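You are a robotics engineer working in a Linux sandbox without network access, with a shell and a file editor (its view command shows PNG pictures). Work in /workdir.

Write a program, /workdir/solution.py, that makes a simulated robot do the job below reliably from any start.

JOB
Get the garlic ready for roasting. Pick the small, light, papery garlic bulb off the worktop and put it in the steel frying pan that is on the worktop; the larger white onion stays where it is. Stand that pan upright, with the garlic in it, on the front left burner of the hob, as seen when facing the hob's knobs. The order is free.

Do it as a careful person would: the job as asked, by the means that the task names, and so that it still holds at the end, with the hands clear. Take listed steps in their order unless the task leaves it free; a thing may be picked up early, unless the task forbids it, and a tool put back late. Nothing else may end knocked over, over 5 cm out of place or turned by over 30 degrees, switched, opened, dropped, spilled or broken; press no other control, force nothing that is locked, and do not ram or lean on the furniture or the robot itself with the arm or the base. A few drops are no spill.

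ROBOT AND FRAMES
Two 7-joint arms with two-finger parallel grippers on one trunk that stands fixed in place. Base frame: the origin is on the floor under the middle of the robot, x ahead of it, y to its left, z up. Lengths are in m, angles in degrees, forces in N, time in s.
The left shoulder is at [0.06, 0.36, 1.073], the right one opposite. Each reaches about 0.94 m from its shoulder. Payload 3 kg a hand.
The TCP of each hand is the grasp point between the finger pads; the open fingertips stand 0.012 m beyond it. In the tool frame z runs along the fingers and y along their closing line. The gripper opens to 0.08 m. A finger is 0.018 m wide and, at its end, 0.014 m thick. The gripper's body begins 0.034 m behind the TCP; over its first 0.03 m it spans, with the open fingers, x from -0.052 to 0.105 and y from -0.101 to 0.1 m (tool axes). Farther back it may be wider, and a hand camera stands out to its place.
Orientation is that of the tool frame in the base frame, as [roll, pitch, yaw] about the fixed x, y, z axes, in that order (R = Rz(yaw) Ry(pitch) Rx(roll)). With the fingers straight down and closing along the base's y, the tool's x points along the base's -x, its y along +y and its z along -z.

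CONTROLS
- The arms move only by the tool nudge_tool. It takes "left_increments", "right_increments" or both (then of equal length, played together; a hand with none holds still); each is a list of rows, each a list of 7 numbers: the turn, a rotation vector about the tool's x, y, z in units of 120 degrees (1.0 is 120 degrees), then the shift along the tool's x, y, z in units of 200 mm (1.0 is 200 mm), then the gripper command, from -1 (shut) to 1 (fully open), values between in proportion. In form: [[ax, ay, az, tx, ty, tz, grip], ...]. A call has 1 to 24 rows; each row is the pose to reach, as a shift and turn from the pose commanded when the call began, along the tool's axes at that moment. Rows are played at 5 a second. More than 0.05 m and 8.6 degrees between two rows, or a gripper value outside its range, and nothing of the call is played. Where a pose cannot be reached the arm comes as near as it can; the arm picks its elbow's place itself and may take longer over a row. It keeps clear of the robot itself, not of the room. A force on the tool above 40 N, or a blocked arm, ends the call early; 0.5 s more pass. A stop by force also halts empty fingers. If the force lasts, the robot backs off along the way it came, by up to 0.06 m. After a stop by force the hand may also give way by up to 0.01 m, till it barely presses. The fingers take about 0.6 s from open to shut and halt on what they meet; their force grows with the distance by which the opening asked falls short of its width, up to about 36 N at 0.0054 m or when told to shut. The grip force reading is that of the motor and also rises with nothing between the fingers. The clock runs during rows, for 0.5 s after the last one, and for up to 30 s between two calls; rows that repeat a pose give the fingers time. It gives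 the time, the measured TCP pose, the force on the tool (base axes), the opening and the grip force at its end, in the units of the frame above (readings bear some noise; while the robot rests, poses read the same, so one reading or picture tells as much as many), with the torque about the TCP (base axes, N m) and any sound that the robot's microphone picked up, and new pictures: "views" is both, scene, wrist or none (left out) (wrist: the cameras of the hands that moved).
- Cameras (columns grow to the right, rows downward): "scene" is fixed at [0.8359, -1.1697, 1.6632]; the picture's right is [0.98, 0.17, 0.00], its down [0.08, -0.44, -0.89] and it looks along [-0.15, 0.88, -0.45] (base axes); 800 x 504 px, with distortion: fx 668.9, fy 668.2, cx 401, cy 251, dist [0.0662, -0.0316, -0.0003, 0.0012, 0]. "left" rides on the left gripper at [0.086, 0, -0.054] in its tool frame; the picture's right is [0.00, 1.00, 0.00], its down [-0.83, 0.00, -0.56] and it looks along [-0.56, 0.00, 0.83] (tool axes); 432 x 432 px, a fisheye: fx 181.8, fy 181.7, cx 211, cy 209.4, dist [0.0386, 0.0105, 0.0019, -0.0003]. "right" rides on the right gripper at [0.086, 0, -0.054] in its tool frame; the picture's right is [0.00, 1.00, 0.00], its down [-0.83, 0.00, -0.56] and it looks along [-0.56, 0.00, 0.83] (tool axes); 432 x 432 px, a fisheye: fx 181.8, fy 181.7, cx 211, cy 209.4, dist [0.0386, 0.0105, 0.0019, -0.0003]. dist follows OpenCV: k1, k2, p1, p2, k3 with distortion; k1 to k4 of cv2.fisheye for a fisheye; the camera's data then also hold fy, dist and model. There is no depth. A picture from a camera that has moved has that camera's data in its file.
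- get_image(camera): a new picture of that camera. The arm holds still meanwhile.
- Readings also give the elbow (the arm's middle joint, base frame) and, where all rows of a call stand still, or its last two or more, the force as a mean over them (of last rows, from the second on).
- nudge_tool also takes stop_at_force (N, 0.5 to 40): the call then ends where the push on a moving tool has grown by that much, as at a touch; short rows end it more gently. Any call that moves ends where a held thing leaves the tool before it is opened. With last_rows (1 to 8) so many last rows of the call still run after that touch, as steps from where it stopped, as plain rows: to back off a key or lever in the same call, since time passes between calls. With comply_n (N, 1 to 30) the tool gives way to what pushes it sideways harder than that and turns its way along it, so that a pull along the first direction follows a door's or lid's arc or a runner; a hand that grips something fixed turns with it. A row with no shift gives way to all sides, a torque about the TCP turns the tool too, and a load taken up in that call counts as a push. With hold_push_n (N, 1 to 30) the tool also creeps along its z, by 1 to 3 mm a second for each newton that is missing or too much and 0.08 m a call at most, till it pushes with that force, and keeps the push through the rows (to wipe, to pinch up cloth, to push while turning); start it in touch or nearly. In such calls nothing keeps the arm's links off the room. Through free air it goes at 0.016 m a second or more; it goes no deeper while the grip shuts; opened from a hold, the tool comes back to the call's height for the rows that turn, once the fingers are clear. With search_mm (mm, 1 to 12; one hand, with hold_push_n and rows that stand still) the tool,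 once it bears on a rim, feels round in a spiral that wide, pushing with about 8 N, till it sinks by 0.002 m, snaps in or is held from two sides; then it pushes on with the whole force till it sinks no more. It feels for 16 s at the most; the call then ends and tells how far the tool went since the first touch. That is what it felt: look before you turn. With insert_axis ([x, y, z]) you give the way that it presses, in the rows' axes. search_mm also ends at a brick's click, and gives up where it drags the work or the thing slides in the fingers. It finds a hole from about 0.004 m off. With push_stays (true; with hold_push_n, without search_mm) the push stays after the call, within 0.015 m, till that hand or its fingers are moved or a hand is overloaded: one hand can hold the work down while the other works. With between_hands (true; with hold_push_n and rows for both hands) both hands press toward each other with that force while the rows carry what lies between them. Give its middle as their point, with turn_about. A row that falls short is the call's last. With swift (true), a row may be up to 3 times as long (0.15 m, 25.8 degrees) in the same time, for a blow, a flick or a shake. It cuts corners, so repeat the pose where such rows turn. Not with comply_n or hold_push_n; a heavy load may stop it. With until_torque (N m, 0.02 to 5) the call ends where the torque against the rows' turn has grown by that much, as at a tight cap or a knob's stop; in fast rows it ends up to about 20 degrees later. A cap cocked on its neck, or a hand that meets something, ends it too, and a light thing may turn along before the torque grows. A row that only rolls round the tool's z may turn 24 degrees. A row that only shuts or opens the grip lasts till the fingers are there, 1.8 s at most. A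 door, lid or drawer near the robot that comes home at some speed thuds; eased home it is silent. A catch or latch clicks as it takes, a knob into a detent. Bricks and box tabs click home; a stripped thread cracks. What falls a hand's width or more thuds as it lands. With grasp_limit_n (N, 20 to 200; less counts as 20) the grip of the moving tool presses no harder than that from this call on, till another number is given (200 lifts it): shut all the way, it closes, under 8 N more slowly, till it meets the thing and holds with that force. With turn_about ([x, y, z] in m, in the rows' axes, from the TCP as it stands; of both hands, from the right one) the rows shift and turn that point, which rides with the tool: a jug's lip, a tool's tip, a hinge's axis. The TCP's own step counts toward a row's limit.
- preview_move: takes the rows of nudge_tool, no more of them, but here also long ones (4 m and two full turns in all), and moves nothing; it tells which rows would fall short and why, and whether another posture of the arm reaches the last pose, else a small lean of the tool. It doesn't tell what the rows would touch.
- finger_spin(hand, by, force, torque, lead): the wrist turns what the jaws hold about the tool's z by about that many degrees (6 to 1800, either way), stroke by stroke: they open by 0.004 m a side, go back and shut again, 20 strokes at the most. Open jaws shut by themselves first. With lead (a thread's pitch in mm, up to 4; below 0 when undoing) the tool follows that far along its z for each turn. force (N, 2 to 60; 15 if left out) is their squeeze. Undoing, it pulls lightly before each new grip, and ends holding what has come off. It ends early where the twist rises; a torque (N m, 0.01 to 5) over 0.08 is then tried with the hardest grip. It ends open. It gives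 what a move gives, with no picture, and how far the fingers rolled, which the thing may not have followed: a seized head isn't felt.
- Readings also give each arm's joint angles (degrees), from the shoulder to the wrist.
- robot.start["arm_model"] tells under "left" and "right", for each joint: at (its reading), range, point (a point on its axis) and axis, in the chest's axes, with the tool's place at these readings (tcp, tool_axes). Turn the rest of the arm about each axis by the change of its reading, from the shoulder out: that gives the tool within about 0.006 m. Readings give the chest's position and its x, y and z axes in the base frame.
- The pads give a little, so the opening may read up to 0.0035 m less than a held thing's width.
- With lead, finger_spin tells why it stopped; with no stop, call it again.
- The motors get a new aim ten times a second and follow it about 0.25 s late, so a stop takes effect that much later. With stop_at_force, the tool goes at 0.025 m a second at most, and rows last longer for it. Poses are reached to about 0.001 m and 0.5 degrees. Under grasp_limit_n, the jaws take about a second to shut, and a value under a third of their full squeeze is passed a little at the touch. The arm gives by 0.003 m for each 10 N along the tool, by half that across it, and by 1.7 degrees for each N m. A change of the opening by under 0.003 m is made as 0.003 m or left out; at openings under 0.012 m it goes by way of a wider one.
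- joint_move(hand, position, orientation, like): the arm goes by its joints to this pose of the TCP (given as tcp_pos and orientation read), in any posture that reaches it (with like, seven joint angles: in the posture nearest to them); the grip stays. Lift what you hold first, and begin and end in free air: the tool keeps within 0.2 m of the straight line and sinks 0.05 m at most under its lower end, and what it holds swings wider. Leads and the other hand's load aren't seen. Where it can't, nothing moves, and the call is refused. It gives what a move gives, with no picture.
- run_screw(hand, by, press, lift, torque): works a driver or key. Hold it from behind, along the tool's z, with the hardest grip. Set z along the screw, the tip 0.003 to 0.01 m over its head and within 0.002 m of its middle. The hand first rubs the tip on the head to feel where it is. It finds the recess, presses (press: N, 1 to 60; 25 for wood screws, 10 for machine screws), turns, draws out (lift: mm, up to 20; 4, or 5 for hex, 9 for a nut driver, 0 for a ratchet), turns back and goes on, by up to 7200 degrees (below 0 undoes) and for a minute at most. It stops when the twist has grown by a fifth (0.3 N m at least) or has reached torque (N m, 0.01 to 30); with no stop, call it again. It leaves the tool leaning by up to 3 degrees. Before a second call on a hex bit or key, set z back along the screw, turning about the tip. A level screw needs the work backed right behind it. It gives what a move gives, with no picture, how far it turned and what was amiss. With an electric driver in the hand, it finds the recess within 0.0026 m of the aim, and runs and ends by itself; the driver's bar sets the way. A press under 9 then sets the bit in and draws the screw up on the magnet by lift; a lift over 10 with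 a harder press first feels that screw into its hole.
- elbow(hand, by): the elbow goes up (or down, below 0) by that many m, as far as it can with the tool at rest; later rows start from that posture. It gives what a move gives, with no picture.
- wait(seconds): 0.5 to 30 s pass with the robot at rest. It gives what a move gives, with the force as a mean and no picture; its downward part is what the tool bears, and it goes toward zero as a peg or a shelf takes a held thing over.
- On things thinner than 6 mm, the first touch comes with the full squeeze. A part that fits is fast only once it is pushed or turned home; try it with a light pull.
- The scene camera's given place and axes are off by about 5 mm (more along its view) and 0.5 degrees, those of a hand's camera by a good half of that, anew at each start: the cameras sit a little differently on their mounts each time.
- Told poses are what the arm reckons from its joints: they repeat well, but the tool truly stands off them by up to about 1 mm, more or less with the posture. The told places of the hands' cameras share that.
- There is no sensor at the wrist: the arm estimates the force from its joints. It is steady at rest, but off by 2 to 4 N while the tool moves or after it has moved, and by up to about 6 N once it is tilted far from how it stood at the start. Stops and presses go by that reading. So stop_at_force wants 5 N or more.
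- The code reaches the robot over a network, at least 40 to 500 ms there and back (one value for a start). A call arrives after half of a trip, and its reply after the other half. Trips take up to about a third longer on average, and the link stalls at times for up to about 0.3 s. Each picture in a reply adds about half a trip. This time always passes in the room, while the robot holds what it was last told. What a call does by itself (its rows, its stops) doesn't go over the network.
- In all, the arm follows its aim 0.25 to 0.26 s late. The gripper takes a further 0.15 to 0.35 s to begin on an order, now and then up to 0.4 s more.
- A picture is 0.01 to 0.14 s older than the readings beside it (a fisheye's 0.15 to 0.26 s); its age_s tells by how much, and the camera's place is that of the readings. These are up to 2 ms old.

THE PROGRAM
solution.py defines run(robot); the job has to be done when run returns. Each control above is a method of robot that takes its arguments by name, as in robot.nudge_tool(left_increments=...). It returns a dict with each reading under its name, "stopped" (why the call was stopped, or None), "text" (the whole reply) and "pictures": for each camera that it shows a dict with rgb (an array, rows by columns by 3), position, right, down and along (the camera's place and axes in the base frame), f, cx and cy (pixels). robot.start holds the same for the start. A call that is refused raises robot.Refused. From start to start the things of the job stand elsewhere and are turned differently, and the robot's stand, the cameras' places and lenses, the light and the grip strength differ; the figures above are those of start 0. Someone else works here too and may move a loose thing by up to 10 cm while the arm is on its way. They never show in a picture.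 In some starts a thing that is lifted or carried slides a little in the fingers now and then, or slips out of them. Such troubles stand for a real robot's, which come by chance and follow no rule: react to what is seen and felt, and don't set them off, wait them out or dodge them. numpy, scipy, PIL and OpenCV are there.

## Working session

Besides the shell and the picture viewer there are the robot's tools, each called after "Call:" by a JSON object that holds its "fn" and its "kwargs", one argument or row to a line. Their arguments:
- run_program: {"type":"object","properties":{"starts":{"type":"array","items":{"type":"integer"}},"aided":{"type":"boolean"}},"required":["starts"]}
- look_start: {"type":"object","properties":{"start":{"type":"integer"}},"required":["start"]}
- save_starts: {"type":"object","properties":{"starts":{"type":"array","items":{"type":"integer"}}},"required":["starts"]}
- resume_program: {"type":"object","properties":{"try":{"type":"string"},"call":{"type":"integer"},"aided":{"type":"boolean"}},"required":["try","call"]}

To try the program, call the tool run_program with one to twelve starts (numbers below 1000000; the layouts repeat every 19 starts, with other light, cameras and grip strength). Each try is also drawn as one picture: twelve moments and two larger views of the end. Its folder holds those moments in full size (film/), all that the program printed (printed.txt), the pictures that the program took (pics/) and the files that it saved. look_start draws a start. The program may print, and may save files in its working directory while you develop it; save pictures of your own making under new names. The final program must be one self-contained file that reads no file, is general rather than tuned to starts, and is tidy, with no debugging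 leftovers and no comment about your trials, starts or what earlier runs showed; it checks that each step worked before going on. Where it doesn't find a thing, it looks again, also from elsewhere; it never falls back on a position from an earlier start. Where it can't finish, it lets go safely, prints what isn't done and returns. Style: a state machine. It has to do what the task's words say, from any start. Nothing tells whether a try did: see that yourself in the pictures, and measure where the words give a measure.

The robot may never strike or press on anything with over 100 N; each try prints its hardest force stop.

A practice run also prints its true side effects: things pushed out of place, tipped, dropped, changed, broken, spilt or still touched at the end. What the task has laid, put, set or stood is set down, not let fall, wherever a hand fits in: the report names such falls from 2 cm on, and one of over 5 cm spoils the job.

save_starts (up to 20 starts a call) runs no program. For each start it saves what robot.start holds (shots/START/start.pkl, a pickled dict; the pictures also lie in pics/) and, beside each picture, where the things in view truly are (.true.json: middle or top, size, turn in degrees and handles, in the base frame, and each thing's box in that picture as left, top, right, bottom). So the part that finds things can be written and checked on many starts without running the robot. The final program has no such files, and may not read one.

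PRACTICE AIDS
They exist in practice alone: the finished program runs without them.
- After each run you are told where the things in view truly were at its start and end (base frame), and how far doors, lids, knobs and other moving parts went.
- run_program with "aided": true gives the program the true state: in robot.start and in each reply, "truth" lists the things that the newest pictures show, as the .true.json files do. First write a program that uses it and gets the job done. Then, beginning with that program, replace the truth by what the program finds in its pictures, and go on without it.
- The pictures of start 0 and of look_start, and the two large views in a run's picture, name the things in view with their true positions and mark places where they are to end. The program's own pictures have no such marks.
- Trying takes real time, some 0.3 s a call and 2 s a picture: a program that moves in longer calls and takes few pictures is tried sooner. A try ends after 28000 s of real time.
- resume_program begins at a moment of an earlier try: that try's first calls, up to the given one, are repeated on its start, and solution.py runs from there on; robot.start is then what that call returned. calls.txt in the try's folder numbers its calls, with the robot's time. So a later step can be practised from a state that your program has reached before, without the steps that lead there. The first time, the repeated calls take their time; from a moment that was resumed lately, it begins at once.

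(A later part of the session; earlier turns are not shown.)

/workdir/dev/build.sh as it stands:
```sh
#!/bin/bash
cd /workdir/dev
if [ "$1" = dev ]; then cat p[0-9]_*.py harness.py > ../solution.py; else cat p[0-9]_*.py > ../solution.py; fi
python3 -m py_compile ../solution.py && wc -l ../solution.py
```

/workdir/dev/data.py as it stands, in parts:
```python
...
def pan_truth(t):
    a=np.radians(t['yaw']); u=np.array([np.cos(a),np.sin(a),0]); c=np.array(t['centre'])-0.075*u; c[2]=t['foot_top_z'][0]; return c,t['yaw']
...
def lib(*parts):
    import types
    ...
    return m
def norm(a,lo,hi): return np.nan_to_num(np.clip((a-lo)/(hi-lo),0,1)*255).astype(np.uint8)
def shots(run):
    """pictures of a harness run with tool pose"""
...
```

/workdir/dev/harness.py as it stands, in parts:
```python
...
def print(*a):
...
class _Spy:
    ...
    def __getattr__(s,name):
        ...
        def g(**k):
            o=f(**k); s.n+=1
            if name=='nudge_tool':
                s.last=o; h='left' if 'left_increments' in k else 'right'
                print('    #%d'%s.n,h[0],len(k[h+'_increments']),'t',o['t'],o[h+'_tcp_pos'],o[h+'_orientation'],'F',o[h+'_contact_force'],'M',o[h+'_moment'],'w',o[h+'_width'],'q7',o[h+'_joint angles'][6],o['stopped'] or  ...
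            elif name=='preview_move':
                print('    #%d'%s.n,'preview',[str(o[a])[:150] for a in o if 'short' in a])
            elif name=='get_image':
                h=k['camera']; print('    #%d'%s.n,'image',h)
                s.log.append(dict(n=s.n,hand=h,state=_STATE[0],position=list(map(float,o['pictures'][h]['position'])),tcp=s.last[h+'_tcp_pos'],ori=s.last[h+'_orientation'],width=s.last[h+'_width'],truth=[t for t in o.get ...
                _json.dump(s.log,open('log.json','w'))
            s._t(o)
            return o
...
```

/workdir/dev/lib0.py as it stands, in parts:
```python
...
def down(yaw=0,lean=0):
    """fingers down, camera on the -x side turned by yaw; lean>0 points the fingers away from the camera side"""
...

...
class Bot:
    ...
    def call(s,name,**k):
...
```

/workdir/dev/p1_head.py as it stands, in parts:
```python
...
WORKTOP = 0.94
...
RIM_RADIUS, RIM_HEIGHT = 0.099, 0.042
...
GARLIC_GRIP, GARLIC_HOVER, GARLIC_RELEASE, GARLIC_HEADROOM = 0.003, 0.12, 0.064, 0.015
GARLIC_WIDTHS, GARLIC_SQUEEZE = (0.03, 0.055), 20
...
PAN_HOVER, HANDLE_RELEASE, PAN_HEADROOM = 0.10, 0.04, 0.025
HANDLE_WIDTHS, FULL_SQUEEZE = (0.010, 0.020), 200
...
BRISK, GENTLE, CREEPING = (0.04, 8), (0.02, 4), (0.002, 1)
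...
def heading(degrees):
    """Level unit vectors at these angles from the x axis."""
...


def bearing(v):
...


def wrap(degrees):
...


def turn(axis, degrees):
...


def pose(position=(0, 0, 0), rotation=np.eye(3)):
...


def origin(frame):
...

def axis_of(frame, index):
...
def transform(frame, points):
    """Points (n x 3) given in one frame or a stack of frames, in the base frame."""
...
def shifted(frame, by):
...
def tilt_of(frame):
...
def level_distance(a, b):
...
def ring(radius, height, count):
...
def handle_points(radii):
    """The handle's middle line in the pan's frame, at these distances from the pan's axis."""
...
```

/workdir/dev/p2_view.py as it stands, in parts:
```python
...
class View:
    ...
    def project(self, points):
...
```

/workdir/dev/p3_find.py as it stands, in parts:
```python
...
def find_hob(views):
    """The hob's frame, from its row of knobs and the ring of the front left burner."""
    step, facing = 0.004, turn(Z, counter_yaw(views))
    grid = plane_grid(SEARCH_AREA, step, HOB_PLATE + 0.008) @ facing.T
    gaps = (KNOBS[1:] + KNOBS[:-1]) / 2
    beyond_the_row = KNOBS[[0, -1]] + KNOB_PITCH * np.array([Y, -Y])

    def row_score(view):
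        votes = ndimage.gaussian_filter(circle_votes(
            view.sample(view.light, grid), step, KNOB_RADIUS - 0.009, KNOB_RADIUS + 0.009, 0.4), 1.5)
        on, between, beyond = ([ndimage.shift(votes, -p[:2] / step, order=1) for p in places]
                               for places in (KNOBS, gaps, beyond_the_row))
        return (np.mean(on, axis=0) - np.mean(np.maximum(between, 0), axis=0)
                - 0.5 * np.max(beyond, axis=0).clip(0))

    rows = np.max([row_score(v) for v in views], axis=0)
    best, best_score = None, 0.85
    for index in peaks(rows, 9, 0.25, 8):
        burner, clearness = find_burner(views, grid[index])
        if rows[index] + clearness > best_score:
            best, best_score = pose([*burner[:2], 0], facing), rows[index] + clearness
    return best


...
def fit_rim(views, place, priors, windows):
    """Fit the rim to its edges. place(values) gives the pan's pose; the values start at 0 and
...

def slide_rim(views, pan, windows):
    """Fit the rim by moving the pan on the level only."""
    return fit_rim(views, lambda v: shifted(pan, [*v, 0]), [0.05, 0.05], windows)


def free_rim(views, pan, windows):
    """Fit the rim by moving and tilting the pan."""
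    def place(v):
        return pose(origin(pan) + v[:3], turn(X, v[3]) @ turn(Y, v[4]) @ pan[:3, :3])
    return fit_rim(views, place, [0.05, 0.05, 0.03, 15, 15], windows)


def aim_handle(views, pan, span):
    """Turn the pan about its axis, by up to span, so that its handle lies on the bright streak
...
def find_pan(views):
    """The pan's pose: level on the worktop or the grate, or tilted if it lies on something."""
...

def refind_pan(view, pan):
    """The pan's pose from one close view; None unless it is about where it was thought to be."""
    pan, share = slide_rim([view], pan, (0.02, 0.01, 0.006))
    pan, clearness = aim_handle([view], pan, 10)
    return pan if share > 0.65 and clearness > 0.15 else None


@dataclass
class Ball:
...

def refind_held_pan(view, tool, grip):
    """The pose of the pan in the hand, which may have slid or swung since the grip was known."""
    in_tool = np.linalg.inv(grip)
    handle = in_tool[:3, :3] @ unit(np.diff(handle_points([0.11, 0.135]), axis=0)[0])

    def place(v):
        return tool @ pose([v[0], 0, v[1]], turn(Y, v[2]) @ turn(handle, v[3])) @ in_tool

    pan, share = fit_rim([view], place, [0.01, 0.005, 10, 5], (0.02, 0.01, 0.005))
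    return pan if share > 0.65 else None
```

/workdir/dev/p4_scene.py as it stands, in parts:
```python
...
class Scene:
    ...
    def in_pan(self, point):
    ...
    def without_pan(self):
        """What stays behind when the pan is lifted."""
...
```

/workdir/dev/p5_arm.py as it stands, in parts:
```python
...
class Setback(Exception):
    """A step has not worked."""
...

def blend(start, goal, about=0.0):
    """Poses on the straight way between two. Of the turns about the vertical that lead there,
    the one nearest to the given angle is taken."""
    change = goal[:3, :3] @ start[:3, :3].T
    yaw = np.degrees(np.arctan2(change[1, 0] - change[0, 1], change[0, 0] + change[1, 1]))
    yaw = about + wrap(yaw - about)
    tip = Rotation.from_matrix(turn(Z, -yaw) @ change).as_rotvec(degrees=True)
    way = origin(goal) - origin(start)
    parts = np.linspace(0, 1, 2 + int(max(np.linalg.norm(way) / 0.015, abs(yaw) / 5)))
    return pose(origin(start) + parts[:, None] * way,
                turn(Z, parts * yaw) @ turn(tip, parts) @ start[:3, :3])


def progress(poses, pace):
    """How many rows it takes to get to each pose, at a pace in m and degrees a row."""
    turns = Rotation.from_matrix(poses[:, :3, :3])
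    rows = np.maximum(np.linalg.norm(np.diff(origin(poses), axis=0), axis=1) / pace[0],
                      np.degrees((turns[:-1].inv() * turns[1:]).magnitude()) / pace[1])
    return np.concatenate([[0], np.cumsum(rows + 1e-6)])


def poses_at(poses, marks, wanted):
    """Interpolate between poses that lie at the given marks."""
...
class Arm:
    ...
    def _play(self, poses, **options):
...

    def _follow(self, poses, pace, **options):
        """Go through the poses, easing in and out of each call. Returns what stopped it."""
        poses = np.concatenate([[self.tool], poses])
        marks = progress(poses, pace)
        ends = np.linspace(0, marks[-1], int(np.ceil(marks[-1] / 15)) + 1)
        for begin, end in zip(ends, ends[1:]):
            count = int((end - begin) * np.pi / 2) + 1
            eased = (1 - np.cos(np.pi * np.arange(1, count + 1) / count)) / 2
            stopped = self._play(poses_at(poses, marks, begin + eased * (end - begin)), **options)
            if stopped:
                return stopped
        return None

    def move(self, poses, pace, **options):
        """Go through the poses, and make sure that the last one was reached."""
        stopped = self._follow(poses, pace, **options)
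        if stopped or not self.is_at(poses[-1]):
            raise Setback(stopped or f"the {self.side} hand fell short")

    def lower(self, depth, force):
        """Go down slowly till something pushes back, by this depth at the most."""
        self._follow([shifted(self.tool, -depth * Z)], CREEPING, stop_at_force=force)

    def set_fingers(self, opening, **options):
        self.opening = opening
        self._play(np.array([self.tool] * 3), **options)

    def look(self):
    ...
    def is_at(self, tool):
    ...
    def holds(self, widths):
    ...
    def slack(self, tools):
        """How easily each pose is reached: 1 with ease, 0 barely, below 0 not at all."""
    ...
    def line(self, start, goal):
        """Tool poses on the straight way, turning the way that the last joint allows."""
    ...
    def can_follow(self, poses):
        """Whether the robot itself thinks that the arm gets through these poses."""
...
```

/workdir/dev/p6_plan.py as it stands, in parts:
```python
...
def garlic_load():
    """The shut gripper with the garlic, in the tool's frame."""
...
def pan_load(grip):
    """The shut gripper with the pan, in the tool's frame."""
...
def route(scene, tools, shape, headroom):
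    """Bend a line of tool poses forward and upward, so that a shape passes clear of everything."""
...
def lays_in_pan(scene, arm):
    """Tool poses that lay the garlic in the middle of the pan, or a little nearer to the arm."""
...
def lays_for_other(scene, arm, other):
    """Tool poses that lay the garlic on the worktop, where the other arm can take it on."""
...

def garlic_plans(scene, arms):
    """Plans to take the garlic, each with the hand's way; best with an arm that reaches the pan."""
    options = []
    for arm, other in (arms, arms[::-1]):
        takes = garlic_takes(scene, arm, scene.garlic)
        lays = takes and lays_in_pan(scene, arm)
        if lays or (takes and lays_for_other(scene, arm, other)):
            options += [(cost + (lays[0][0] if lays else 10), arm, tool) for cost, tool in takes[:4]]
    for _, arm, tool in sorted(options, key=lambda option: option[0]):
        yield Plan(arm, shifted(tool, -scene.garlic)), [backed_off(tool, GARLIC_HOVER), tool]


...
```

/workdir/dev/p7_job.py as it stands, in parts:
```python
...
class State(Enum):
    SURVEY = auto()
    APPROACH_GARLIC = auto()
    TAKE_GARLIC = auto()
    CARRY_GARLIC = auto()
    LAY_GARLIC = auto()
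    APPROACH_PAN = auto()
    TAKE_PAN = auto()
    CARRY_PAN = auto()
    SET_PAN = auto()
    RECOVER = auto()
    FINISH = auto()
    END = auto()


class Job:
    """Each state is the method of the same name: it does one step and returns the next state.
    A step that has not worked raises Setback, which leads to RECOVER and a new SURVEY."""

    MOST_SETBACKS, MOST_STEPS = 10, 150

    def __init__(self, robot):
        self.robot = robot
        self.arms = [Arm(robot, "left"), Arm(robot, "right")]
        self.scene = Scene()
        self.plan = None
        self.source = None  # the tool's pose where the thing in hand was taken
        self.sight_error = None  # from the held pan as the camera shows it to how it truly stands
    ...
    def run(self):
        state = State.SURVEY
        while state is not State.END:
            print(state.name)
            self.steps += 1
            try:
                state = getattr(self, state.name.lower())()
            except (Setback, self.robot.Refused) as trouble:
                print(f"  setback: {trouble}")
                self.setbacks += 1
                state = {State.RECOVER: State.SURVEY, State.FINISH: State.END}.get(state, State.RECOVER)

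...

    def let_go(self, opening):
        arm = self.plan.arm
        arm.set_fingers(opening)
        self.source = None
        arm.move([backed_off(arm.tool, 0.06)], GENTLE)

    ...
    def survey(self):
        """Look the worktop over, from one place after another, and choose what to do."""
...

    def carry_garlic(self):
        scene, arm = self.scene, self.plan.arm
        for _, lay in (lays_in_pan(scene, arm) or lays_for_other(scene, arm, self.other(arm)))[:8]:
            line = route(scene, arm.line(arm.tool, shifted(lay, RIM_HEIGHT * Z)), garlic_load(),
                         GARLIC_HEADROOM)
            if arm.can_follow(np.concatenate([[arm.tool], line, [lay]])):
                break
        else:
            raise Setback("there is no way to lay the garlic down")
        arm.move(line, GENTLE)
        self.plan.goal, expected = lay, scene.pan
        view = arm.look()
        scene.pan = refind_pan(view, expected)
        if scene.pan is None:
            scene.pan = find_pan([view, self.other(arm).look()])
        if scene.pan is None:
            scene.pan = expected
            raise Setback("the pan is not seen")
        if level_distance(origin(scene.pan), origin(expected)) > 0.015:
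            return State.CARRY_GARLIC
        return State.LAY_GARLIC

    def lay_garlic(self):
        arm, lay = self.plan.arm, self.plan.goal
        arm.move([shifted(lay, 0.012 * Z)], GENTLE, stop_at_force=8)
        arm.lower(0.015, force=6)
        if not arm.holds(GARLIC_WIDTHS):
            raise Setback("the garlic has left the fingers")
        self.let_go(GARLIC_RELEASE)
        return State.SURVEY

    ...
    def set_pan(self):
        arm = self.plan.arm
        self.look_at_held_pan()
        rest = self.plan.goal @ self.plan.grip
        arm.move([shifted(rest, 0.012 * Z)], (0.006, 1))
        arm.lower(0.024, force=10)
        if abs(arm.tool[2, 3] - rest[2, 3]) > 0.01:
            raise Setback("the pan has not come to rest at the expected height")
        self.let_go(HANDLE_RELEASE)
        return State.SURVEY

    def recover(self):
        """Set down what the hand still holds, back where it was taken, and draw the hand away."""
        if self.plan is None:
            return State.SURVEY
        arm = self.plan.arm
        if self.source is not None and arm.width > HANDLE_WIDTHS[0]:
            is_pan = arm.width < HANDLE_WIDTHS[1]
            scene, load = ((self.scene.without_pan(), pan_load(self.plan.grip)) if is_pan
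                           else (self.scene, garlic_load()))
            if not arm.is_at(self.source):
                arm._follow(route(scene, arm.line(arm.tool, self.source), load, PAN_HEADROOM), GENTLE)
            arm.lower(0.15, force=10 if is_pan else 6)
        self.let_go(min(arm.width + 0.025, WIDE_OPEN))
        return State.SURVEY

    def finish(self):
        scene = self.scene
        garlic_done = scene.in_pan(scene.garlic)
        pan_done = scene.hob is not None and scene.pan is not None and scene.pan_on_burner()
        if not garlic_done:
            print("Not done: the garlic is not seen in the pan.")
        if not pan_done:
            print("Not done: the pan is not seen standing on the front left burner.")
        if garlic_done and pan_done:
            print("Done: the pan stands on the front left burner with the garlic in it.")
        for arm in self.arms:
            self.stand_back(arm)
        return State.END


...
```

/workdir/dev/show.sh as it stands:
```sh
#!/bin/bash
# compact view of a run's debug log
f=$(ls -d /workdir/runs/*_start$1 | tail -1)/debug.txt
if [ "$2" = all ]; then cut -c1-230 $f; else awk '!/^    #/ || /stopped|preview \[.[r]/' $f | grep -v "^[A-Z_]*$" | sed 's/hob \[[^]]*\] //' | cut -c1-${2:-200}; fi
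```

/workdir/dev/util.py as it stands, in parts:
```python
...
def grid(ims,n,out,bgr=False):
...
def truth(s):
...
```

```bash
cd /workdir/dev
python3 - <<'E'
s=open('p3_find.py').read()
s=s.replace('''    best, best_score = None, 0.85
''','''    best, best_score = None, 0.95
''').replace('''        if rows[index] + clearness > best_score:
            best, best_score = pose([*burner[:2], 0], facing), rows[index] + clearness
''','''        score = rows[index] + min(clearness, 0.6)
        if score > best_score:
            best, best_score = pose([*burner[:2], 0], facing), score
''')
open('p3_find.py','w').write(s)

s=open('p5_arm.py').read()
a=s.index('def blend('); b=s.index('def progress(')
s=s[:a]+'''def lean_of(frame):
    """The rotation vector, in degrees, that takes the vertical to a frame's z axis."""
    axis = np.cross(Z, axis_of(frame, 2)) * np.sign(frame[2, 2])
    sine = np.linalg.norm(axis) + 1e-12
    return axis * np.degrees(np.arcsin(sine)) / sine


def blend(start, goal, about=0.0):
    """Poses on the straight way between two. Of the turns about the vertical that lead there,
    the one nearest to the given angle is taken."""
    leans = lean_of(start), lean_of(goal)
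    first, last = (turn(lean, -1) @ frame[:3, :3] for lean, frame in zip(leans, (start, goal)))
    yaw = about + wrap(bearing(last[:, 0]) - bearing(first[:, 0]) - about)
    way = origin(goal) - origin(start)
    parts = np.linspace(0, 1, 2 + int(max(np.linalg.norm(way) / 0.015, abs(yaw) / 5)))
    lean = turn(np.linspace(*leans, len(parts)), 1)
    return pose(origin(start) + parts[:, None] * way, lean @ turn(Z, parts * yaw) @ first)


'''+s[b:]
a=s.index('    def _follow('); b=s.index('    def set_fingers(')
s=s[:a]+'''    def _follow(self, poses, pace, **options):
        """Go through the poses, easing in and out of each call. Returns what stopped it."""
        poses = np.array([self.tool, *poses])
        marks = progress(poses, pace)
        ends = np.linspace(0, marks[-1], int(np.ceil(marks[-1] / 15)) + 1)
        for begin, end in zip(ends, ends[1:]):
            count = int((end - begin) * np.pi / 2) + 1
            eased = (1 - np.cos(np.pi * np.arange(1, count + 1) / count)) / 2
            rows = poses_at(poses, marks, begin + eased * (end - begin))
            stopped = self._play(rows, **options)
            if stopped or not self.is_at(rows[-1]):
                return stopped or f"the {self.side} hand fell short"
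        return None

    def move(self, poses, pace, **options):
        stopped = self._follow(poses, pace, **options)
        if stopped:
            raise Setback(stopped)

    def lower(self, depth, force):
        """Go down slowly till something pushes back, by this depth at the most."""
        self._follow([shifted(self.tool, -depth * Z)], CREEPING, stop_at_force=force)

'''+s[b:]
open('p5_arm.py','w').write(s)

s=open('p6_plan.py').read()
s=s.replace('''def garlic_plans(scene, arms):''','''def garlic_carries(scene, arm, other):
    """Ways for the arm that holds the garlic, each with the pose in which it lays it down."""
    def lays():
        yield from lays_in_pan(scene, arm)[:8]
        yield from lays_for_other(scene, arm, other)[:4]

    for _, lay in lays():
        way = route(scene, arm.line(arm.tool, shifted(lay, RIM_HEIGHT * Z)), garlic_load(),
                    GARLIC_HEADROOM)
        if arm.slack(way).min() > 0:
            yield way, lay


def garlic_plans(scene, arms):''')
open('p6_plan.py','w').write(s)

s=open('p7_job.py').read()
a=s.index('    def carry_garlic('); b=s.index('    def lay_garlic(')
s=s[:a]+'''    def carry_garlic(self):
        scene, arm, other = self.scene, self.plan.arm, self.other(self.plan.arm)
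        for way, lay in garlic_carries(scene, arm, other):
            if arm.can_follow([arm.tool, *way, lay]):
                break
        else:
            raise Setback("there is no way to lay the garlic down")
        arm.move(way, GENTLE)
        self.plan.goal = lay
        if not scene.in_pan(origin(lay)):
            return State.LAY_GARLIC
        view = arm.look()
        pan, share = slide_rim([view], scene.pan, (0.02, 0.01, 0.006))
        if share > 0.65 and level_distance(origin(pan), origin(scene.pan)) < 0.015:
            return State.LAY_GARLIC
        pan = find_pan([view, other.look()])
        if pan is None:
            raise Setback("the pan is not where it was")
        scene.pan = pan
        return State.CARRY_GARLIC

'''+s[b:]
a=s.index('    def recover('); b=s.index('    def finish(')
s=s[:a]+'''    def put_back(self):
        """Bring what the hand still holds back over the place where it was taken."""
        arm = self.plan.arm
        if arm.holds(HANDLE_WIDTHS):
            scene, load = self.scene.without_pan(), pan_load(self.plan.grip)
        elif arm.holds(GARLIC_WIDTHS):
            scene, load = self.scene, garlic_load()
        else:
            return State.LET_GO
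        if level_distance(origin(arm.tool), origin(self.source)) > 0.01:
            arm.move(route(scene, arm.line(arm.tool, self.source), load, PAN_HEADROOM), GENTLE)
        return State.LET_GO

    def let_go(self):
        """Set down what the hand still holds, and draw the hand away."""
        arm = self.plan.arm
        if arm.holds(HANDLE_WIDTHS) or arm.holds(GARLIC_WIDTHS):
            arm.lower(arm.tool[2, 3] - WORKTOP, force=10)
        self.release(max(arm.width + 0.02, HANDLE_RELEASE))
        return State.SURVEY

'''+s[b:]
s=s.replace('''    def let_go(self, opening):
        arm = self.plan.arm
        arm.set_fingers(opening)
        self.source = None
''','''    def release(self, opening):
        arm = self.plan.arm
        arm.set_fingers(opening)
''').replace("self.let_go(GARLIC_RELEASE)","self.release(GARLIC_RELEASE)").replace("self.let_go(HANDLE_RELEASE)","self.release(HANDLE_RELEASE)")
s=s.replace("    RECOVER = auto()\n","    PUT_BACK = auto()\n    LET_GO = auto()\n")
s=s.replace('''state = {State.RECOVER: State.SURVEY, State.FINISH: State.END}.get(state, State.RECOVER)''','''state = self.AFTER_SETBACK.get(state, State.PUT_BACK)''')
s=s.replace('''    A step that has not worked raises Setback, which leads to RECOVER and a new SURVEY."""

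''','''    A step that has not worked raises Setback; the hand is then emptied for a new survey."""

    AFTER_SETBACK = {State.PUT_BACK: State.LET_GO, State.LET_GO: State.SURVEY,
                     State.SURVEY: State.SURVEY, State.FINISH: State.END}
''')
open('p7_job.py','w').write(s)
s=open('harness.py').read()
s=s.replace("""            elif name=='preview_move':""","""                ex=[(a,o[a]) for a in o if not a.startswith(('left_','right_','chest')) and a not in('t','text','stopped','pictures','truth')]
                if ex: print('      EXTRA',str(ex)[:400])
            elif name=='preview_move':""").replace(",[ (a,o[a]) for a in o if 'sound' in a or 'heard' in a] or '')",")")
open('harness.py','w').write(s)
E
./build.sh dev; python3 t_plan.py 2>&1 | tail -3
```

```text
1192 ../solution.py
    p=S.plan_garlic(sc,arms); out=f'{s}: '
      ^^^^^^^^^^^^^
AttributeError: module 'sol' has no attribute 'plan_garlic'. Did you mean: 'plane_grid'?
```

Call:
{"fn": "run_program", "kwargs": {
  "starts": [4,9,5,6],
  "aided": true
}}

```text
start 4: the program ran to its end; ended at 118 s after 54 calls; force stops 0; side effects: none; picture: runs/009_start4/film.png
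truly, at the start (base frame, m): garlic middle [0.82, 0.282, 0.959], turned -61.0 degrees; steel frying pan middle [0.794, 0.039, 0.996], turned 119.0 degrees; front left burner top [0.875, -0.31, 0.99], turned 180.0 degrees
truly, at the end (base frame, m): garlic middle [0.855, -0.309, 1.017], turned 160.0 degrees; steel frying pan middle [0.793, -0.31, 1.045], turned 177.0 degrees; front left burner top [0.875, -0.31, 0.99], turned 180.0 degrees; back left burner knob middle [0.73, -0.445, 0.96], turned to 0.0 degrees (shut 0.0, open 160.0); front left burner knob middle [0.73, -0.36, 0.96], turned to 0.0 degrees (shut 0.0, open 160.0); middle burner knob middle [0.73, -0.53, 0.96], turned to 0.0 degrees (shut 0.0, open 160.0); front right burner knob middle [0.73, -0.615, 0.96], turned to 0.0 degrees (shut 0.0, open 160.0)
truly, parts that move: front left burner knob turns from 0 (shut) to 160 (open) degrees: 0 at the start, 0 to 0 on the way, 0 at the end; back left burner knob turns from 0 (shut) to 160 (open) degrees: 0 at the start, 0 to 0 on the way, 0 at the end; middle burner knob turns from 0 (shut) to 160 (open) degrees: 0 at the start, 0 to 0 on the way, 0 at the end; front right burner knob turns from 0 (shut) to 160 (open) degrees: 0 at the start, 0 to 0 on the way, 0 at the end; oven temperature knob turns from 0 (shut) to 210 (open) degrees: 0 at the start, 0 to 0 on the way, 0 at the end; back right burner knob turns from 0 (shut) to 160 (open) degrees: 0 at the start, 0 to 0 on the way, 0 at the end; oven timer knob turns from 0 (shut) to 240 (open) degrees: 0 at the start, 0 to 0 on the way, 0 at the end
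finish Done: the pan stands on the front left burner with the garlic in it.

start 9: the program ran to its end; ended at 125 s after 54 calls; force stops 0; side effects: none; picture: runs/009_start9/film.png
truly, at the start (base frame, m): garlic middle [0.761, 0.265, 0.959], turned 12.0 degrees; steel frying pan middle [0.704, -0.108, 0.996], turned 180.0 degrees; front left burner top [0.825, -0.36, 0.99], turned -180.0 degrees; onion middle [0.79, 0.342, 0.97], turned -180.0 degrees
truly, at the end (base frame, m): garlic middle [0.827, -0.366, 1.016], turned 107.0 degrees; steel frying pan middle [0.745, -0.362, 1.045], turned 180.0 degrees; front left burner top [0.825, -0.36, 0.99], turned 180.0 degrees; front left burner knob middle [0.68, -0.41, 0.96], turned to 0.0 degrees (shut 0.0, open 160.0); back left burner knob middle [0.68, -0.495, 0.96], turned to 0.0 degrees (shut 0.0, open 160.0); middle burner knob middle [0.68, -0.58, 0.96], turned to 0.0 degrees (shut 0.0, open 160.0); front right burner knob middle [0.68, -0.665, 0.96], turned to 0.0 degrees (shut 0.0, open 160.0); onion middle [0.79, 0.342, 0.97], turned -180.0 degrees
truly, parts that move: front left burner knob turns from 0 (shut) to 160 (open) degrees: 0 at the start, 0 to 0 on the way, 0 at the end; back left burner knob turns from 0 (shut) to 160 (open) degrees: 0 at the start, 0 to 0 on the way, 0 at the end; middle burner knob turns from 0 (shut) to 160 (open) degrees: 0 at the start, 0 to 0 on the way, 0 at the end; front right burner knob turns from 0 (shut) to 160 (open) degrees: 0 at the start, 0 to 0 on the way, 0 at the end; blender rotor turns from 0 (shut) to 360 (open) degrees: -0 at the start, -0 to -0 on the way, -0 at the end; oven timer knob turns from 0 (shut)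 to 240 (open) degrees: 0 at the start, 0 to 0 on the way, 0 at the end; back right burner knob turns from 0 (shut) to 160 (open) degrees: 0 at the start, 0 to 0 on the way, 0 at the end
finish Done: the pan stands on the front left burner with the garlic in it.

start 5: the program ran to its end; ended at 99 s after 51 calls; force stops 0; side effects: none; picture: runs/009_start5/film.png
truly, at the start (base frame, m): garlic middle [0.739, 0.481, 0.959], turned 112.0 degrees; steel frying pan middle [0.734, 0.16, 0.996], turned 134.0 degrees; front left burner top [0.825, -0.26, 0.99], turned -180.0 degrees
truly, at the end (base frame, m): garlic middle [0.832, -0.259, 1.016], turned 127.0 degrees; steel frying pan middle [0.756, -0.259, 1.045], turned 179.0 degrees; front left burner top [0.825, -0.26, 0.99], turned 180.0 degrees; back left burner knob middle [0.68, -0.395, 0.96], turned to 0.0 degrees (shut 0.0, open 160.0); middle burner knob middle [0.68, -0.48, 0.96], turned to 0.0 degrees (shut 0.0, open 160.0); front left burner knob middle [0.68, -0.31, 0.96], turned to 0.0 degrees (shut 0.0, open 160.0); front right burner knob middle [0.68, -0.565, 0.96], turned to 0.0 degrees (shut 0.0, open 160.0); back right burner knob middle [0.68, -0.65, 0.96], turned to 0.0 degrees (shut 0.0, open 160.0)
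truly, parts that move: front left burner knob turns from 0 (shut) to 160 (open) degrees: 0 at the start, 0 to 0 on the way, 0 at the end; back left burner knob turns from 0 (shut) to 160 (open) degrees: 0 at the start, 0 to 0 on the way, 0 at the end; middle burner knob turns from 0 (shut) to 160 (open) degrees: 0 at the start, 0 to 0 on the way, 0 at the end; front right burner knob turns from 0 (shut) to 160 (open) degrees: 0 at the start, 0 to 0 on the way, 0 at the end; back right burner knob turns from 0 (shut) to 160 (open) degrees: 0 at the start, 0 to 0 on the way, 0 at the end; oven temperature knob turns from 0 (shut) to 210 (open) degrees: 0 at the start, 0 to 0 on the way, 0 at the end; oven timer knob turns from 0 (shut) to 240 (open) degrees: 0 at the start, 0 to 0 on the way, 0 at the end
finish Done: the pan stands on the front left burner with the garlic in it.

start 6: the program did not end by itself; ended at 17200 s after 19305 calls; force stops 0; side effects: fruit is still touched; picture: runs/009_start6/film.png
truly, at the start (base frame, m): garlic middle [0.713, 0.3, 0.959], turned 19.0 degrees; steel frying pan middle [0.7, 0.068, 0.996], turned -94.0 degrees; front left burner top [0.775, -0.31, 0.99], turned -180.0 degrees; front left burner knob middle [0.63, -0.36, 0.96], turned to 0.0 degrees (shut 0.0, open 160.0); onion middle [0.74, 0.537, 0.97], turned -180.0 degrees
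truly, at the end (base frame, m): garlic middle [0.7, 0.144, 1.009], turned 5.0 degrees; steel frying pan middle [0.7, 0.068, 0.996], turned -94.0 degrees; front left burner top [0.775, -0.31, 0.99], turned -180.0 degrees; spoon middle [0.948, 0.085, 1.022], turned -180.0 degrees; fork middle [0.949, 0.053, 1.026], turned -180.0 degrees; bin bag roll middle [0.588, 0.01, 0.765], turned -180.0 degrees; cutlery caddy middle [1.005, 0.07, 0.997], turned -180.0 degrees; spoon middle [1.019, 0.068, 1.02], turned -179.0 degrees; green rag middle [0.625, 0.31, 0.744], its own corners [[0.656, 0.393, 0.756], [0.651, 0.391, 0.757], [0.653, 0.389, 0.757], [0.658, 0.389, 0.757]], 26% lying open; fork middle [1.019, 0.098, 1.027], turned -180.0 degrees; back left burner knob middle [0.63, -0.445, 0.96], turned to 0.0 degrees (shut 0.0, open 160.0); front left burner knob middle [0.63, -0.36, 0.96], turned to 0.0 degrees (shut 0.0, open 160.0); fork middle [1.019, 0.038, 1.027], turned 180.0 degrees; middle burner knob middle [0.63, -0.53, 0.96], turned to 0.0 degrees (shut 0.0, open 160.0); front right burner knob middle [0.63, -0.615, 0.96], turned to 0.0 degrees (shut 0.0, open 160.0); onion middle [0.74, 0.537, 0.97], turned -180.0 degrees
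truly, parts that move: front left burner knob turns from 0 (shut) to 160 (open) degrees: 0 at the start, 0 to 0 on the way, 0 at the end; back left burner knob turns from 0 (shut) to 160 (open) degrees: 0 at the start, 0 to 0 on the way, 0 at the end; middle burner knob turns from 0 (shut) to 160 (open) degrees: 0 at the start, 0 to 0 on the way, 0 at the end; front right burner knob turns from 0 (shut) to 160 (open) degrees: 0 at the start, 0 to 0 on the way, 0 at the end; back right burner knob turns from 0 (shut) to 160 (open) degrees: 0 at the start, 0 to 0 on the way, 0 at the end; blender rotor turns from 0 (shut) to 360 (open) degrees: -0 at the start, -0 to -0 on the way, -0 at the end
```

```bash
cd /workdir/dev; ./show.sh 6 all | sed -n 14,45p | cut -c1-200; du -sh ../runs/009_start6; ls ../runs/009_start6/pics | wc -l; df -h /workdir | tail -1
```

```text
APPROACH_GARLIC
    #7 l 12 t 12.1 [0.711, 0.3008, 1.0821] [-179.8, -0.2, -125.3] F [0.0, -0.4, 0.1] M [0.14, 0.06, -0.08] w 0.08 q7 59.6 
      EXTRA [("left joints allow a turn about the tool's z of", [280.0, -60.0])]
    #8 image left
   = approach_garlic hob [0.775, -0.307] pan ([0.702, 0.146, 0.94], -94, 0.0) garlic [0.713, 0.3, 0.959] onion [0.737, 0.539, 0.97]
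TAKE_GARLIC
    #9 l 6 t 16.3 [0.7122, 0.3002, 1.0065] [179.7, 0.1, -124.9] F [1.0, 0.0, 1.3] M [0.16, 0.16, -0.02] w 0.08 q7 60.3 
      EXTRA [("left joints allow a turn about the tool's z of", [280.0, -60.0])]
    #10 image left
    #11 l 4 t 19.1 [0.7135, 0.3008, 0.9625] [-179.8, -0.2, -125.4] F [-0.4, 0.4, 0.4] M [0.04, -0.02, -0.2] w 0.08 q7 59.4 
      EXTRA [("left joints allow a turn about the tool's z of", [300.0, -90.0])]
    #12 l 3 t 21.9 [0.7136, 0.3008, 0.9625] [-179.8, -0.2, -125.4] F [-0.3, 0.6, 0.3] M [0.02, -0.02, -0.21] w 0.0437 q7 59.4 
      EXTRA [("left joints allow a turn about the tool's z of", [300.0, -90.0])]
   = take_garlic hob [0.775, -0.307] pan ([0.702, 0.146, 0.94], -94, 0.0) garlic None onion [0.737, 0.539, 0.97]
CARRY_GARLIC
    #13 preview []
    #14 l 17 t 26.2 [0.7026, 0.1455, 1.0105] [179.8, 0.2, -138.6] F [0.8, 0.3, -0.5] M [0.03, 0.32, 0.02] w 0.0437 q7 61.3 
      EXTRA [("left joints allow a turn about the tool's z of", [290.0, -60.0])]
      TRUE garlic [0.702, 0.145, 1.007, 5.0, 1]
    #15 image left
    #16 image right
   = carry_garlic hob [0.775, -0.307] pan ([0.701, 0.145, 0.94], -92, 0.0) garlic None onion [0.737, 0.539, 0.97]
CARRY_GARLIC
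    #17 preview []
    #18 l 1 t 28.2 [0.7011, 0.1452, 1.0113] [179.8, 0.2, -138.6] F [0.1, 0.2, -0.6] M [0.11, 0.22, -0.04] w 0.0437 q7 61.4 
      EXTRA [("left joints allow a turn about the tool's z of", [290.0, -60.0])]
      TRUE garlic [0.7, 0.144, 1.007, 5.0, 0]
    #19 image left
      TRUE garlic [0.701, 0.144, 1.007, 5.0, 1]
    #20 image right
      TRUE garlic [0.7, 0.144, 1.007, 6.0, 0]
   = carry_garlic hob [0.775, -0.307] pan ([0.701, 0.145, 0.94], -92, 0.0) garlic None onion [0.737, 0.539, 0.97]
2.8G	../runs/009_start6
19306
/dev/vda        252G  4.4G   77G   6% /
```

```bash
cd /workdir/runs/009_start6; ls pics | sort -n | tail -n +31 | (cd pics; xargs rm -f); head -60 debug.txt > d && mv d debug.txt; python3 - <<'E'
import json
l=json.load(open('log.json'))[:10]; json.dump(l,open('log.json','w'))
E
head -40 calls.txt > c && mv c calls.txt; ls pics | tr '\n' ' '
cd /workdir/dev
cat > /tmp/t.py <<'E'
import sys; sys.path.insert(0,'/workdir/dev')
from data import *
S=lib(); ims=[]
for r in ('009_start6','009_start4','009_start5','009_start9','008_start0','008_start12','008_start13','008_start14'):
    e=[e for e in shots(r) if e['state']=='carry_garlic'][0]; v=view(S,e)
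    c,y=pan_truth(truth(int(r.split('start')[1]))['steel frying pan']); pan=S.pose(c,S.turn(S.Z,y))
    p,share=S.slide_rim([v],pan,(0.02,0.01,0.006)); print(r,np.round(p[:2,3]-c[:2],3),round(share,2))
    im=load(e['file'])['rgb']
    for u in v.project(S.transform(p,S.ring(S.RIM_RADIUS,S.RIM_HEIGHT,60))): cv2.circle(im,tuple(int(x) for x in u),1,(255,0,0),-1)
    if len(ims)<6: ims+=[im,cv2.cvtColor(norm(v.steel,-0.45,0.15),cv2.COLOR_GRAY2RGB)]
grid(ims[::2]+ims[1::2],3,'/tmp/w.jpg')
E
python3 /tmp/t.py
```

```text
000_left.json 000_left.png 000_right.json 000_right.png 000_scene.json 000_scene.png 003_left.json 003_left.png 004_right.json 004_right.png 009_left.json 009_left.png 012_left.json 012_left.png 018_left.json 018_left.png 019_right.json 019_right.png 023_left.json 023_left.png 024_right.json 024_right.png 027_left.json 027_left.png 028_right.json 028_right.png 031_left.json 031_left.png 032_right.json 032_right.png 009_start6 [-0.005  0.003] 0.54
009_start4 [-0.003  0.001] 0.83
009_start5 [ 0.002 -0.001] 0.83
009_start9 [-0.001  0.002] 0.77
008_start0 [0.005 0.006] 0.57
008_start12 [0.002 0.001] 0.84
008_start13 [ 0.001 -0.   ] 0.69
008_start14 [0.001 0.002] 0.71
```

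View /tmp/w.jpg

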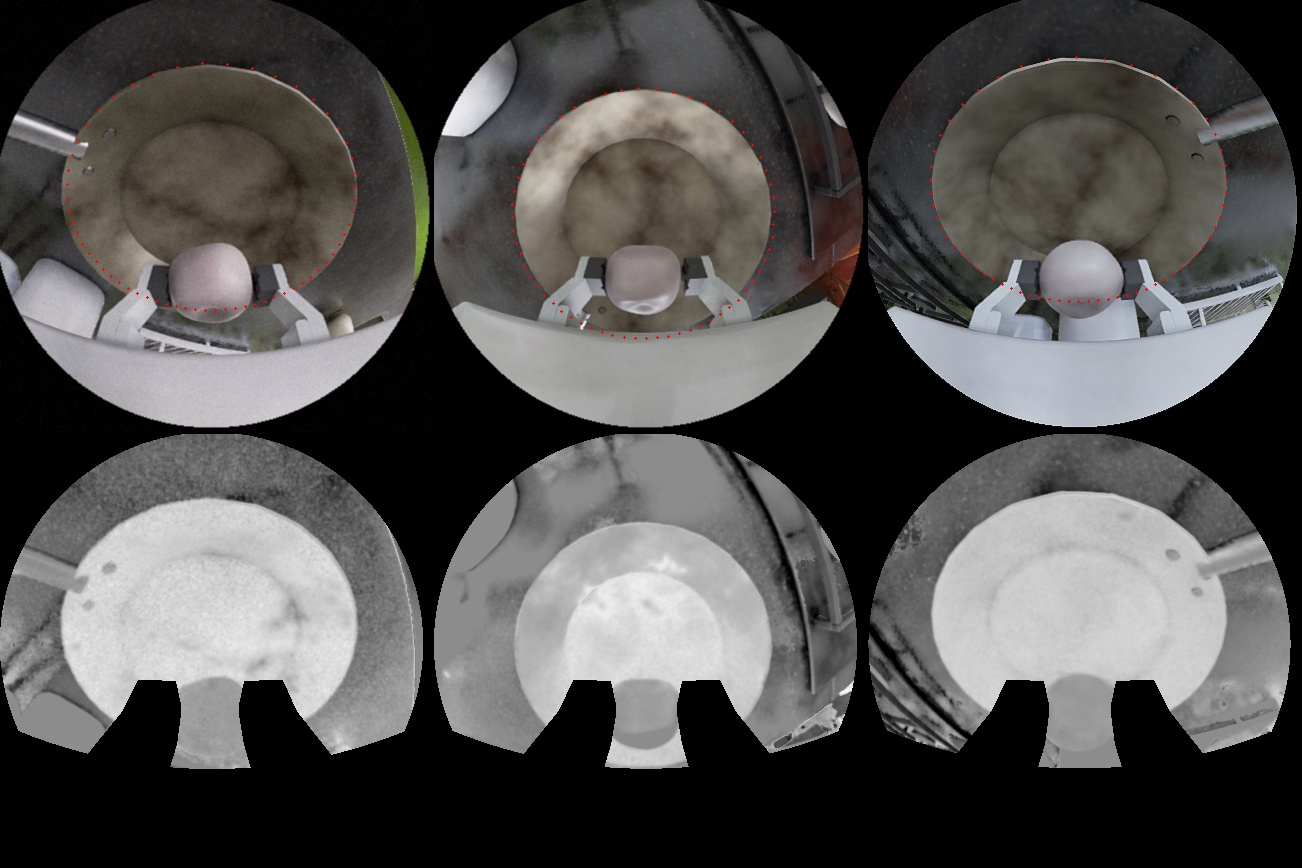

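```bash
cd /workdir/dev
python3 - <<'E'
s=open('p3_find.py').read()
a=s.index('def slide_rim('); b=s.index('def free_rim(')
s=s[:a]+'''def slide_rim(views, pan, windows):
    """Fit the rim by moving the pan on the level. A little play in height takes up the error of
    a near camera's place."""
    fitted, share = fit_rim(views, lambda v: shifted(pan, v), [0.05, 0.05, 0.003], windows)
    return shifted(fitted, (pan[2, 3] - fitted[2, 3]) * Z), share


'''+s[b:]
a=s.index('def refind_pan('); b=s.index('@dataclass')
s=s[:a]+'''def refind_bowl(view, pan):
    """The pan's pose from its rim in a close view; None unless it is about where it was."""
    pan, share = slide_rim([view], pan, (0.02, 0.01, 0.006))
    return pan if share > 0.6 else None


def refind_pan(view, pan):
    """The same, from its rim and its handle."""
    pan = refind_bowl(view, pan)
    if pan is None:
        return None
    pan, clearness = aim_handle([view], pan, 10)
    return pan if clearness > 0.15 else None


'''+s[b:]
# move refind_held_pan up
a=s.index('def refind_held_pan('); held=s[a:]; s=s[:a].rstrip()+'\n'
b=s.index('@dataclass'); s=s[:b]+held+'\n\n'+s[b:]
open('p3_find.py','w').write(s)

s=open('p7_job.py').read()
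a=s.index('        view = arm.look()\n        pan, share'); b=s.index('    def lay_garlic(')
s=s[:a]+'''        view, expected = arm.look(), scene.pan
        pan = refind_bowl(view, expected)
        if pan is None:
            pan = find_pan([view, other.look()])
        if pan is None:
            raise Setback("the pan is not where it was")
        scene.pan = pan
        if level_distance(origin(pan), origin(expected)) > 0.015:
            return State.CARRY_GARLIC
        return State.LAY_GARLIC

'''+s[b:]
s=s.replace('''            print(state.name)
            self.steps += 1
''','''            self.steps += 1
            if self.steps > self.MOST_STEPS and state not in self.AFTER_SETBACK:
                state = State.PUT_BACK
            print(state.name)
''').replace("MOST_SETBACKS, MOST_STEPS = 10, 150","MOST_SETBACKS, MOST_STEPS = 10, 100")
open('p7_job.py','w').write(s)
s=open('harness.py').read()
s=s.replace("            o=f(**k); s.n+=1\n","            if s.n>500: raise SystemExit('harness: too many calls')\n            o=f(**k); s.n+=1\n")
s=s.replace("and a not in('t',","and 'allow a turn' not in a and a not in('t',")
open('harness.py','w').write(s)
E
./build.sh dev
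cat > /tmp/t.py <<'E'
import sys; sys.path.insert(0,'/workdir/dev')
from data import *
S=lib(); rng=np.random.default_rng(0); wrong=[]
for r in ('009_start6','009_start4','009_start5','009_start9','008_start0','008_start12','008_start13','008_start14'):
  for st in ('carry_garlic','approach_pan'):
    es=[e for e in shots(r) if e['state']==st]
    if not es: continue
    v=view(S,es[0])
    c,y=pan_truth(truth(int(r.split('start')[1]))['steel frying pan']); pan=S.pose(c,S.turn(S.Z,y))
    p,share=S.slide_rim([v],pan,(0.02,0.01,0.006)); print(r,st,np.round(p[:2,3]-c[:2],3),round(share,2),end=' ; ')
    for k in range(25):
        p,share=S.slide_rim([v],S.shifted(pan,S.heading(rng.uniform(0,360))*rng.uniform(.015,.1)),(0.02,0.01,0.006))
        if S.level_distance(S.origin(p),c)>0.012: wrong.append(share)
  print()
print(len(wrong),np.round(np.sort(wrong)[-6:],2))
# in-hand accuracy
import re
for r in ('009_start4','009_start5','009_start9','008_start0','008_start12','008_start13','008_start14'):
    L=open(glob.glob('/workdir/runs/'+r)[0]+'/debug.txt').read().split('\n'); tr=None; out=[]
    for i,l in enumerate(L):
        if 'TRUE ng pan' in l: tr=eval(l.split('pan')[1])
        if l.startswith(('CARRY_PAN','SET_PAN')): t0=tr
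        if l.startswith(('   = carry_pan','   = set_pan')):
            p=eval(re.search(r'pan (\(.*?\)) garlic',l).group(1)); out.append(f'true tilt {t0[4]} z {t0[2]-0.0555:.3f} est {p[2]} z {p[0][2]}')
    print(r,' | '.join(out))
E
python3 /tmp/t.py
```

```text
1205 ../solution.py
009_start6 carry_garlic [-0.002  0.002] 0.85 ; 
009_start4 carry_garlic [-0.001  0.001] 1.0 ; 009_start4 approach_pan [ 0.003 -0.001] 0.98 ; 
009_start5 carry_garlic [ 0.002 -0.001] 0.83 ; 009_start5 approach_pan [0.001 0.003] 0.98 ; 
009_start9 carry_garlic [0.    0.001] 0.98 ; 009_start9 approach_pan [0.001 0.001] 0.98 ; 
008_start0 carry_garlic [0.005 0.002] 0.88 ; 008_start0 approach_pan [0.002 0.   ] 0.98 ; 
008_start12 carry_garlic [0.003 0.001] 0.87 ; 008_start12 approach_pan [ 0.002 -0.002] 0.98 ; 
008_start13 carry_garlic [-0.001 -0.001] 0.86 ; 008_start13 approach_pan [-0.    -0.001] 0.98 ; 
008_start14 carry_garlic [0.001 0.   ] 0.9 ; 008_start14 approach_pan [-0.001  0.002] 0.98 ; 
254 [0.29 0.3  0.31 0.33 0.33 0.37]
009_start4 true tilt 2 z 0.963 est 4.9 z 0.957 | true tilt 0 z 1.020 est 4.0 z 1.015 | true tilt 2 z 1.019 est 2.7 z 1.017 | true tilt 5 z 1.015 est 0.9 z 1.017
009_start5 true tilt 0 z 0.963 est 2.0 z 0.962 | true tilt 1 z 0.977 est 1.0 z 0.976 | true tilt 1 z 1.017 est 0.5 z 1.017 | true tilt 2 z 1.013 est 1.0 z 1.014
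009_start9 true tilt 1 z 0.965 est 1.2 z 0.962 | true tilt 0 z 1.018 est 0.7 z 1.017 | true tilt 0 z 1.015 est 0.8 z 1.015
008_start0 true tilt 3 z 0.963 est 2.1 z 0.96 | true tilt 2 z 0.971 est 1.5 z 0.968 | true tilt 4 z 1.012 est 4.0 z 1.008 | true tilt 0 z 1.015 est 0.5 z 1.015
008_start12 true tilt 2 z 0.963 est 2.2 z 0.961 | true tilt 1 z 1.019 est 1.9 z 1.018 | true tilt 2 z 1.015 est 0.4 z 1.015
008_start13 true tilt 3 z 0.965 est 2.5 z 0.963 | true tilt 2 z 1.000 est 0.6 z 1.0 | true tilt 6 z 1.014 est 3.6 z 1.015 | true tilt 2 z 1.012 est 0.8 z 1.013
008_start14 true tilt 2 z 0.963 est 2.1 z 0.961 | true tilt 2 z 0.969 est 1.8 z 0.968 | true tilt 3 z 0.971 est 1.4 z 0.969 | true tilt 3 z 0.967 est 0.5 z 0.965 | true tilt 2 z 0.963 est 2.3 z 0.96 | true tilt 2 z 1.019 est 1.5 z 1.018 | true tilt 1 z 1.015 est 0.8 z 1.015
```

```bash
cd /workdir/dev
cat > t_held.py <<'E'
from data import *
S=lib(); ims=[]
for r in sys.argv[1:]:
    es=[e for e in shots(r) if e['state'] in('take_pan','carry_pan','set_pan')]
    for e in es:
        t=e['T'].get('steel frying pan'); v=view(S,e)
        if e['state']=='take_pan':
            c,y=pan_truth(t); P0=S.pose(c,S.turn(S.Z,y)); grip=np.linalg.inv(P0)@e['tool']; g0=grip.copy()
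            seen=S.refind_held_pan(v,e['tool'],grip); err=np.linalg.inv(seen)@P0
            print(r,'grip at',np.round(grip[:3,3],4),'sight err',np.round(err[:3,3],4),np.round(Rotation.from_matrix(err[:3,:3]).as_rotvec(degrees=True),1))
        else:
            seen=S.refind_held_pan(v,e['tool'],err@grip); pan=seen@err; grip=np.linalg.inv(pan)@e['tool']
            ch=g0@np.linalg.inv(grip); cen=S.transform(pan,np.array([[0.075,0,0.056]]))[0]
            print('  ',e['state'],'change',np.round(Rotation.from_matrix(ch[:3,:3]).as_rotvec(degrees=True),1),np.round(grip[:3,3]-g0[:3,3],4),'est tilt %.1f'%S.tilt_of(pan),'true',t['tilt'],'centre err',np.round(cen-t['centre'],3),'yaw err %.0f'%S.wrap(S.bearing(pan[:3,0])-t['yaw']))
        im=load(e['file'])['rgb']
        for u in v.project(np.vstack([S.transform(seen,S.ring(S.RIM_RADIUS,S.RIM_HEIGHT,90)),S.transform(seen,S.handle_points(np.linspace(.1,.2,11)))])): cv2.circle(im,tuple(int(x) for x in u),1,(255,0,0),-1)
        ims.append(im[:330])
grid(ims[:9],3,'/tmp/w.jpg')
E
python3 t_held.py 009_start4 008_start13 008_start0
```

```text
009_start4 grip at [0.1206 0.0008 0.0547] sight err [0.0018 0.0001 0.0039] [2.9 2.1 0.6]
   carry_pan change [-1.5 -3.2  1.1] [ 0.0001 -0.0001 -0.0001] est tilt 3.6 true 2 centre err [-0.001 -0.    -0.001] yaw err 0
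   carry_pan change [-1.  -2.8  1.3] [ 0.0016 -0.0007 -0.0004] est tilt 1.3 true 0 centre err [ 0.    -0.001  0.   ] yaw err 0
   carry_pan change [-1.2 -3.4  1.6] [ 0.0005 -0.0008 -0.0013] est tilt 0.5 true 2 centre err [ 0.001 -0.001 -0.   ] yaw err 1
   set_pan change [-1.2 -3.3  1.5] [ 0.0016 -0.0012 -0.0015] est tilt 3.1 true 5 centre err [ 0.002 -0.     0.001] yaw err -0
008_start13 grip at [0.1228 0.0005 0.055 ] sight err [ 0.0003  0.0004 -0.0031] [ 0.2 -1.2 -0.1]
008_start13 grip at [0.123  0.     0.0542] sight err [ 0.0005  0.0004 -0.0035] [ 0.5 -1.4  0. ]
   carry_pan change [ 1.6 -0.7  0.9] [ 0.0002  0.     -0.0002] est tilt 1.9 true 3 centre err [-0.     0.001  0.001] yaw err -1
   carry_pan change [0.3 0.  0.2] [ 0.0001 -0.0001  0.0004] est tilt 0.4 true 2 centre err [0.001 0.002 0.001] yaw err -2
   carry_pan change [ 2.5 -0.4  1.5] [ 0.     -0.      0.0003] est tilt 1.7 true 6 centre err [0.002 0.002 0.002] yaw err -3
   set_pan change [ 3.4 -0.9  2. ] [-0.0001 -0.0001  0.0007] est tilt 1.2 true 2 centre err [0.002 0.    0.001] yaw err -3
008_start0 grip at [0.1192 0.0015 0.0541] sight err [0.0024 0.0015 0.0055] [-2.8  1.9 -1.9]
   carry_pan change [-0.2 -2.  -0.2] [-0.0004 -0.      0.0009] est tilt 2.2 true 3 centre err [ 0.001 -0.    -0.   ] yaw err -1
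   carry_pan change [-0.2 -2.  -0.2] [-0.0008 -0.      0.0013] est tilt 1.5 true 2 centre err [ 0.    -0.001 -0.001] yaw err -0
   carry_pan change [-0.9 -5.3 -0.8] [-0.0008 -0.      0.0022] est tilt 4.0 true 4 centre err [0.    0.001 0.   ] yaw err 0
   set_pan change [-0.7 -5.4 -0.6] [ 0.0006 -0.      0.0028] est tilt 0.6 true 0 centre err [0. 0. 0.] yaw err -0
```

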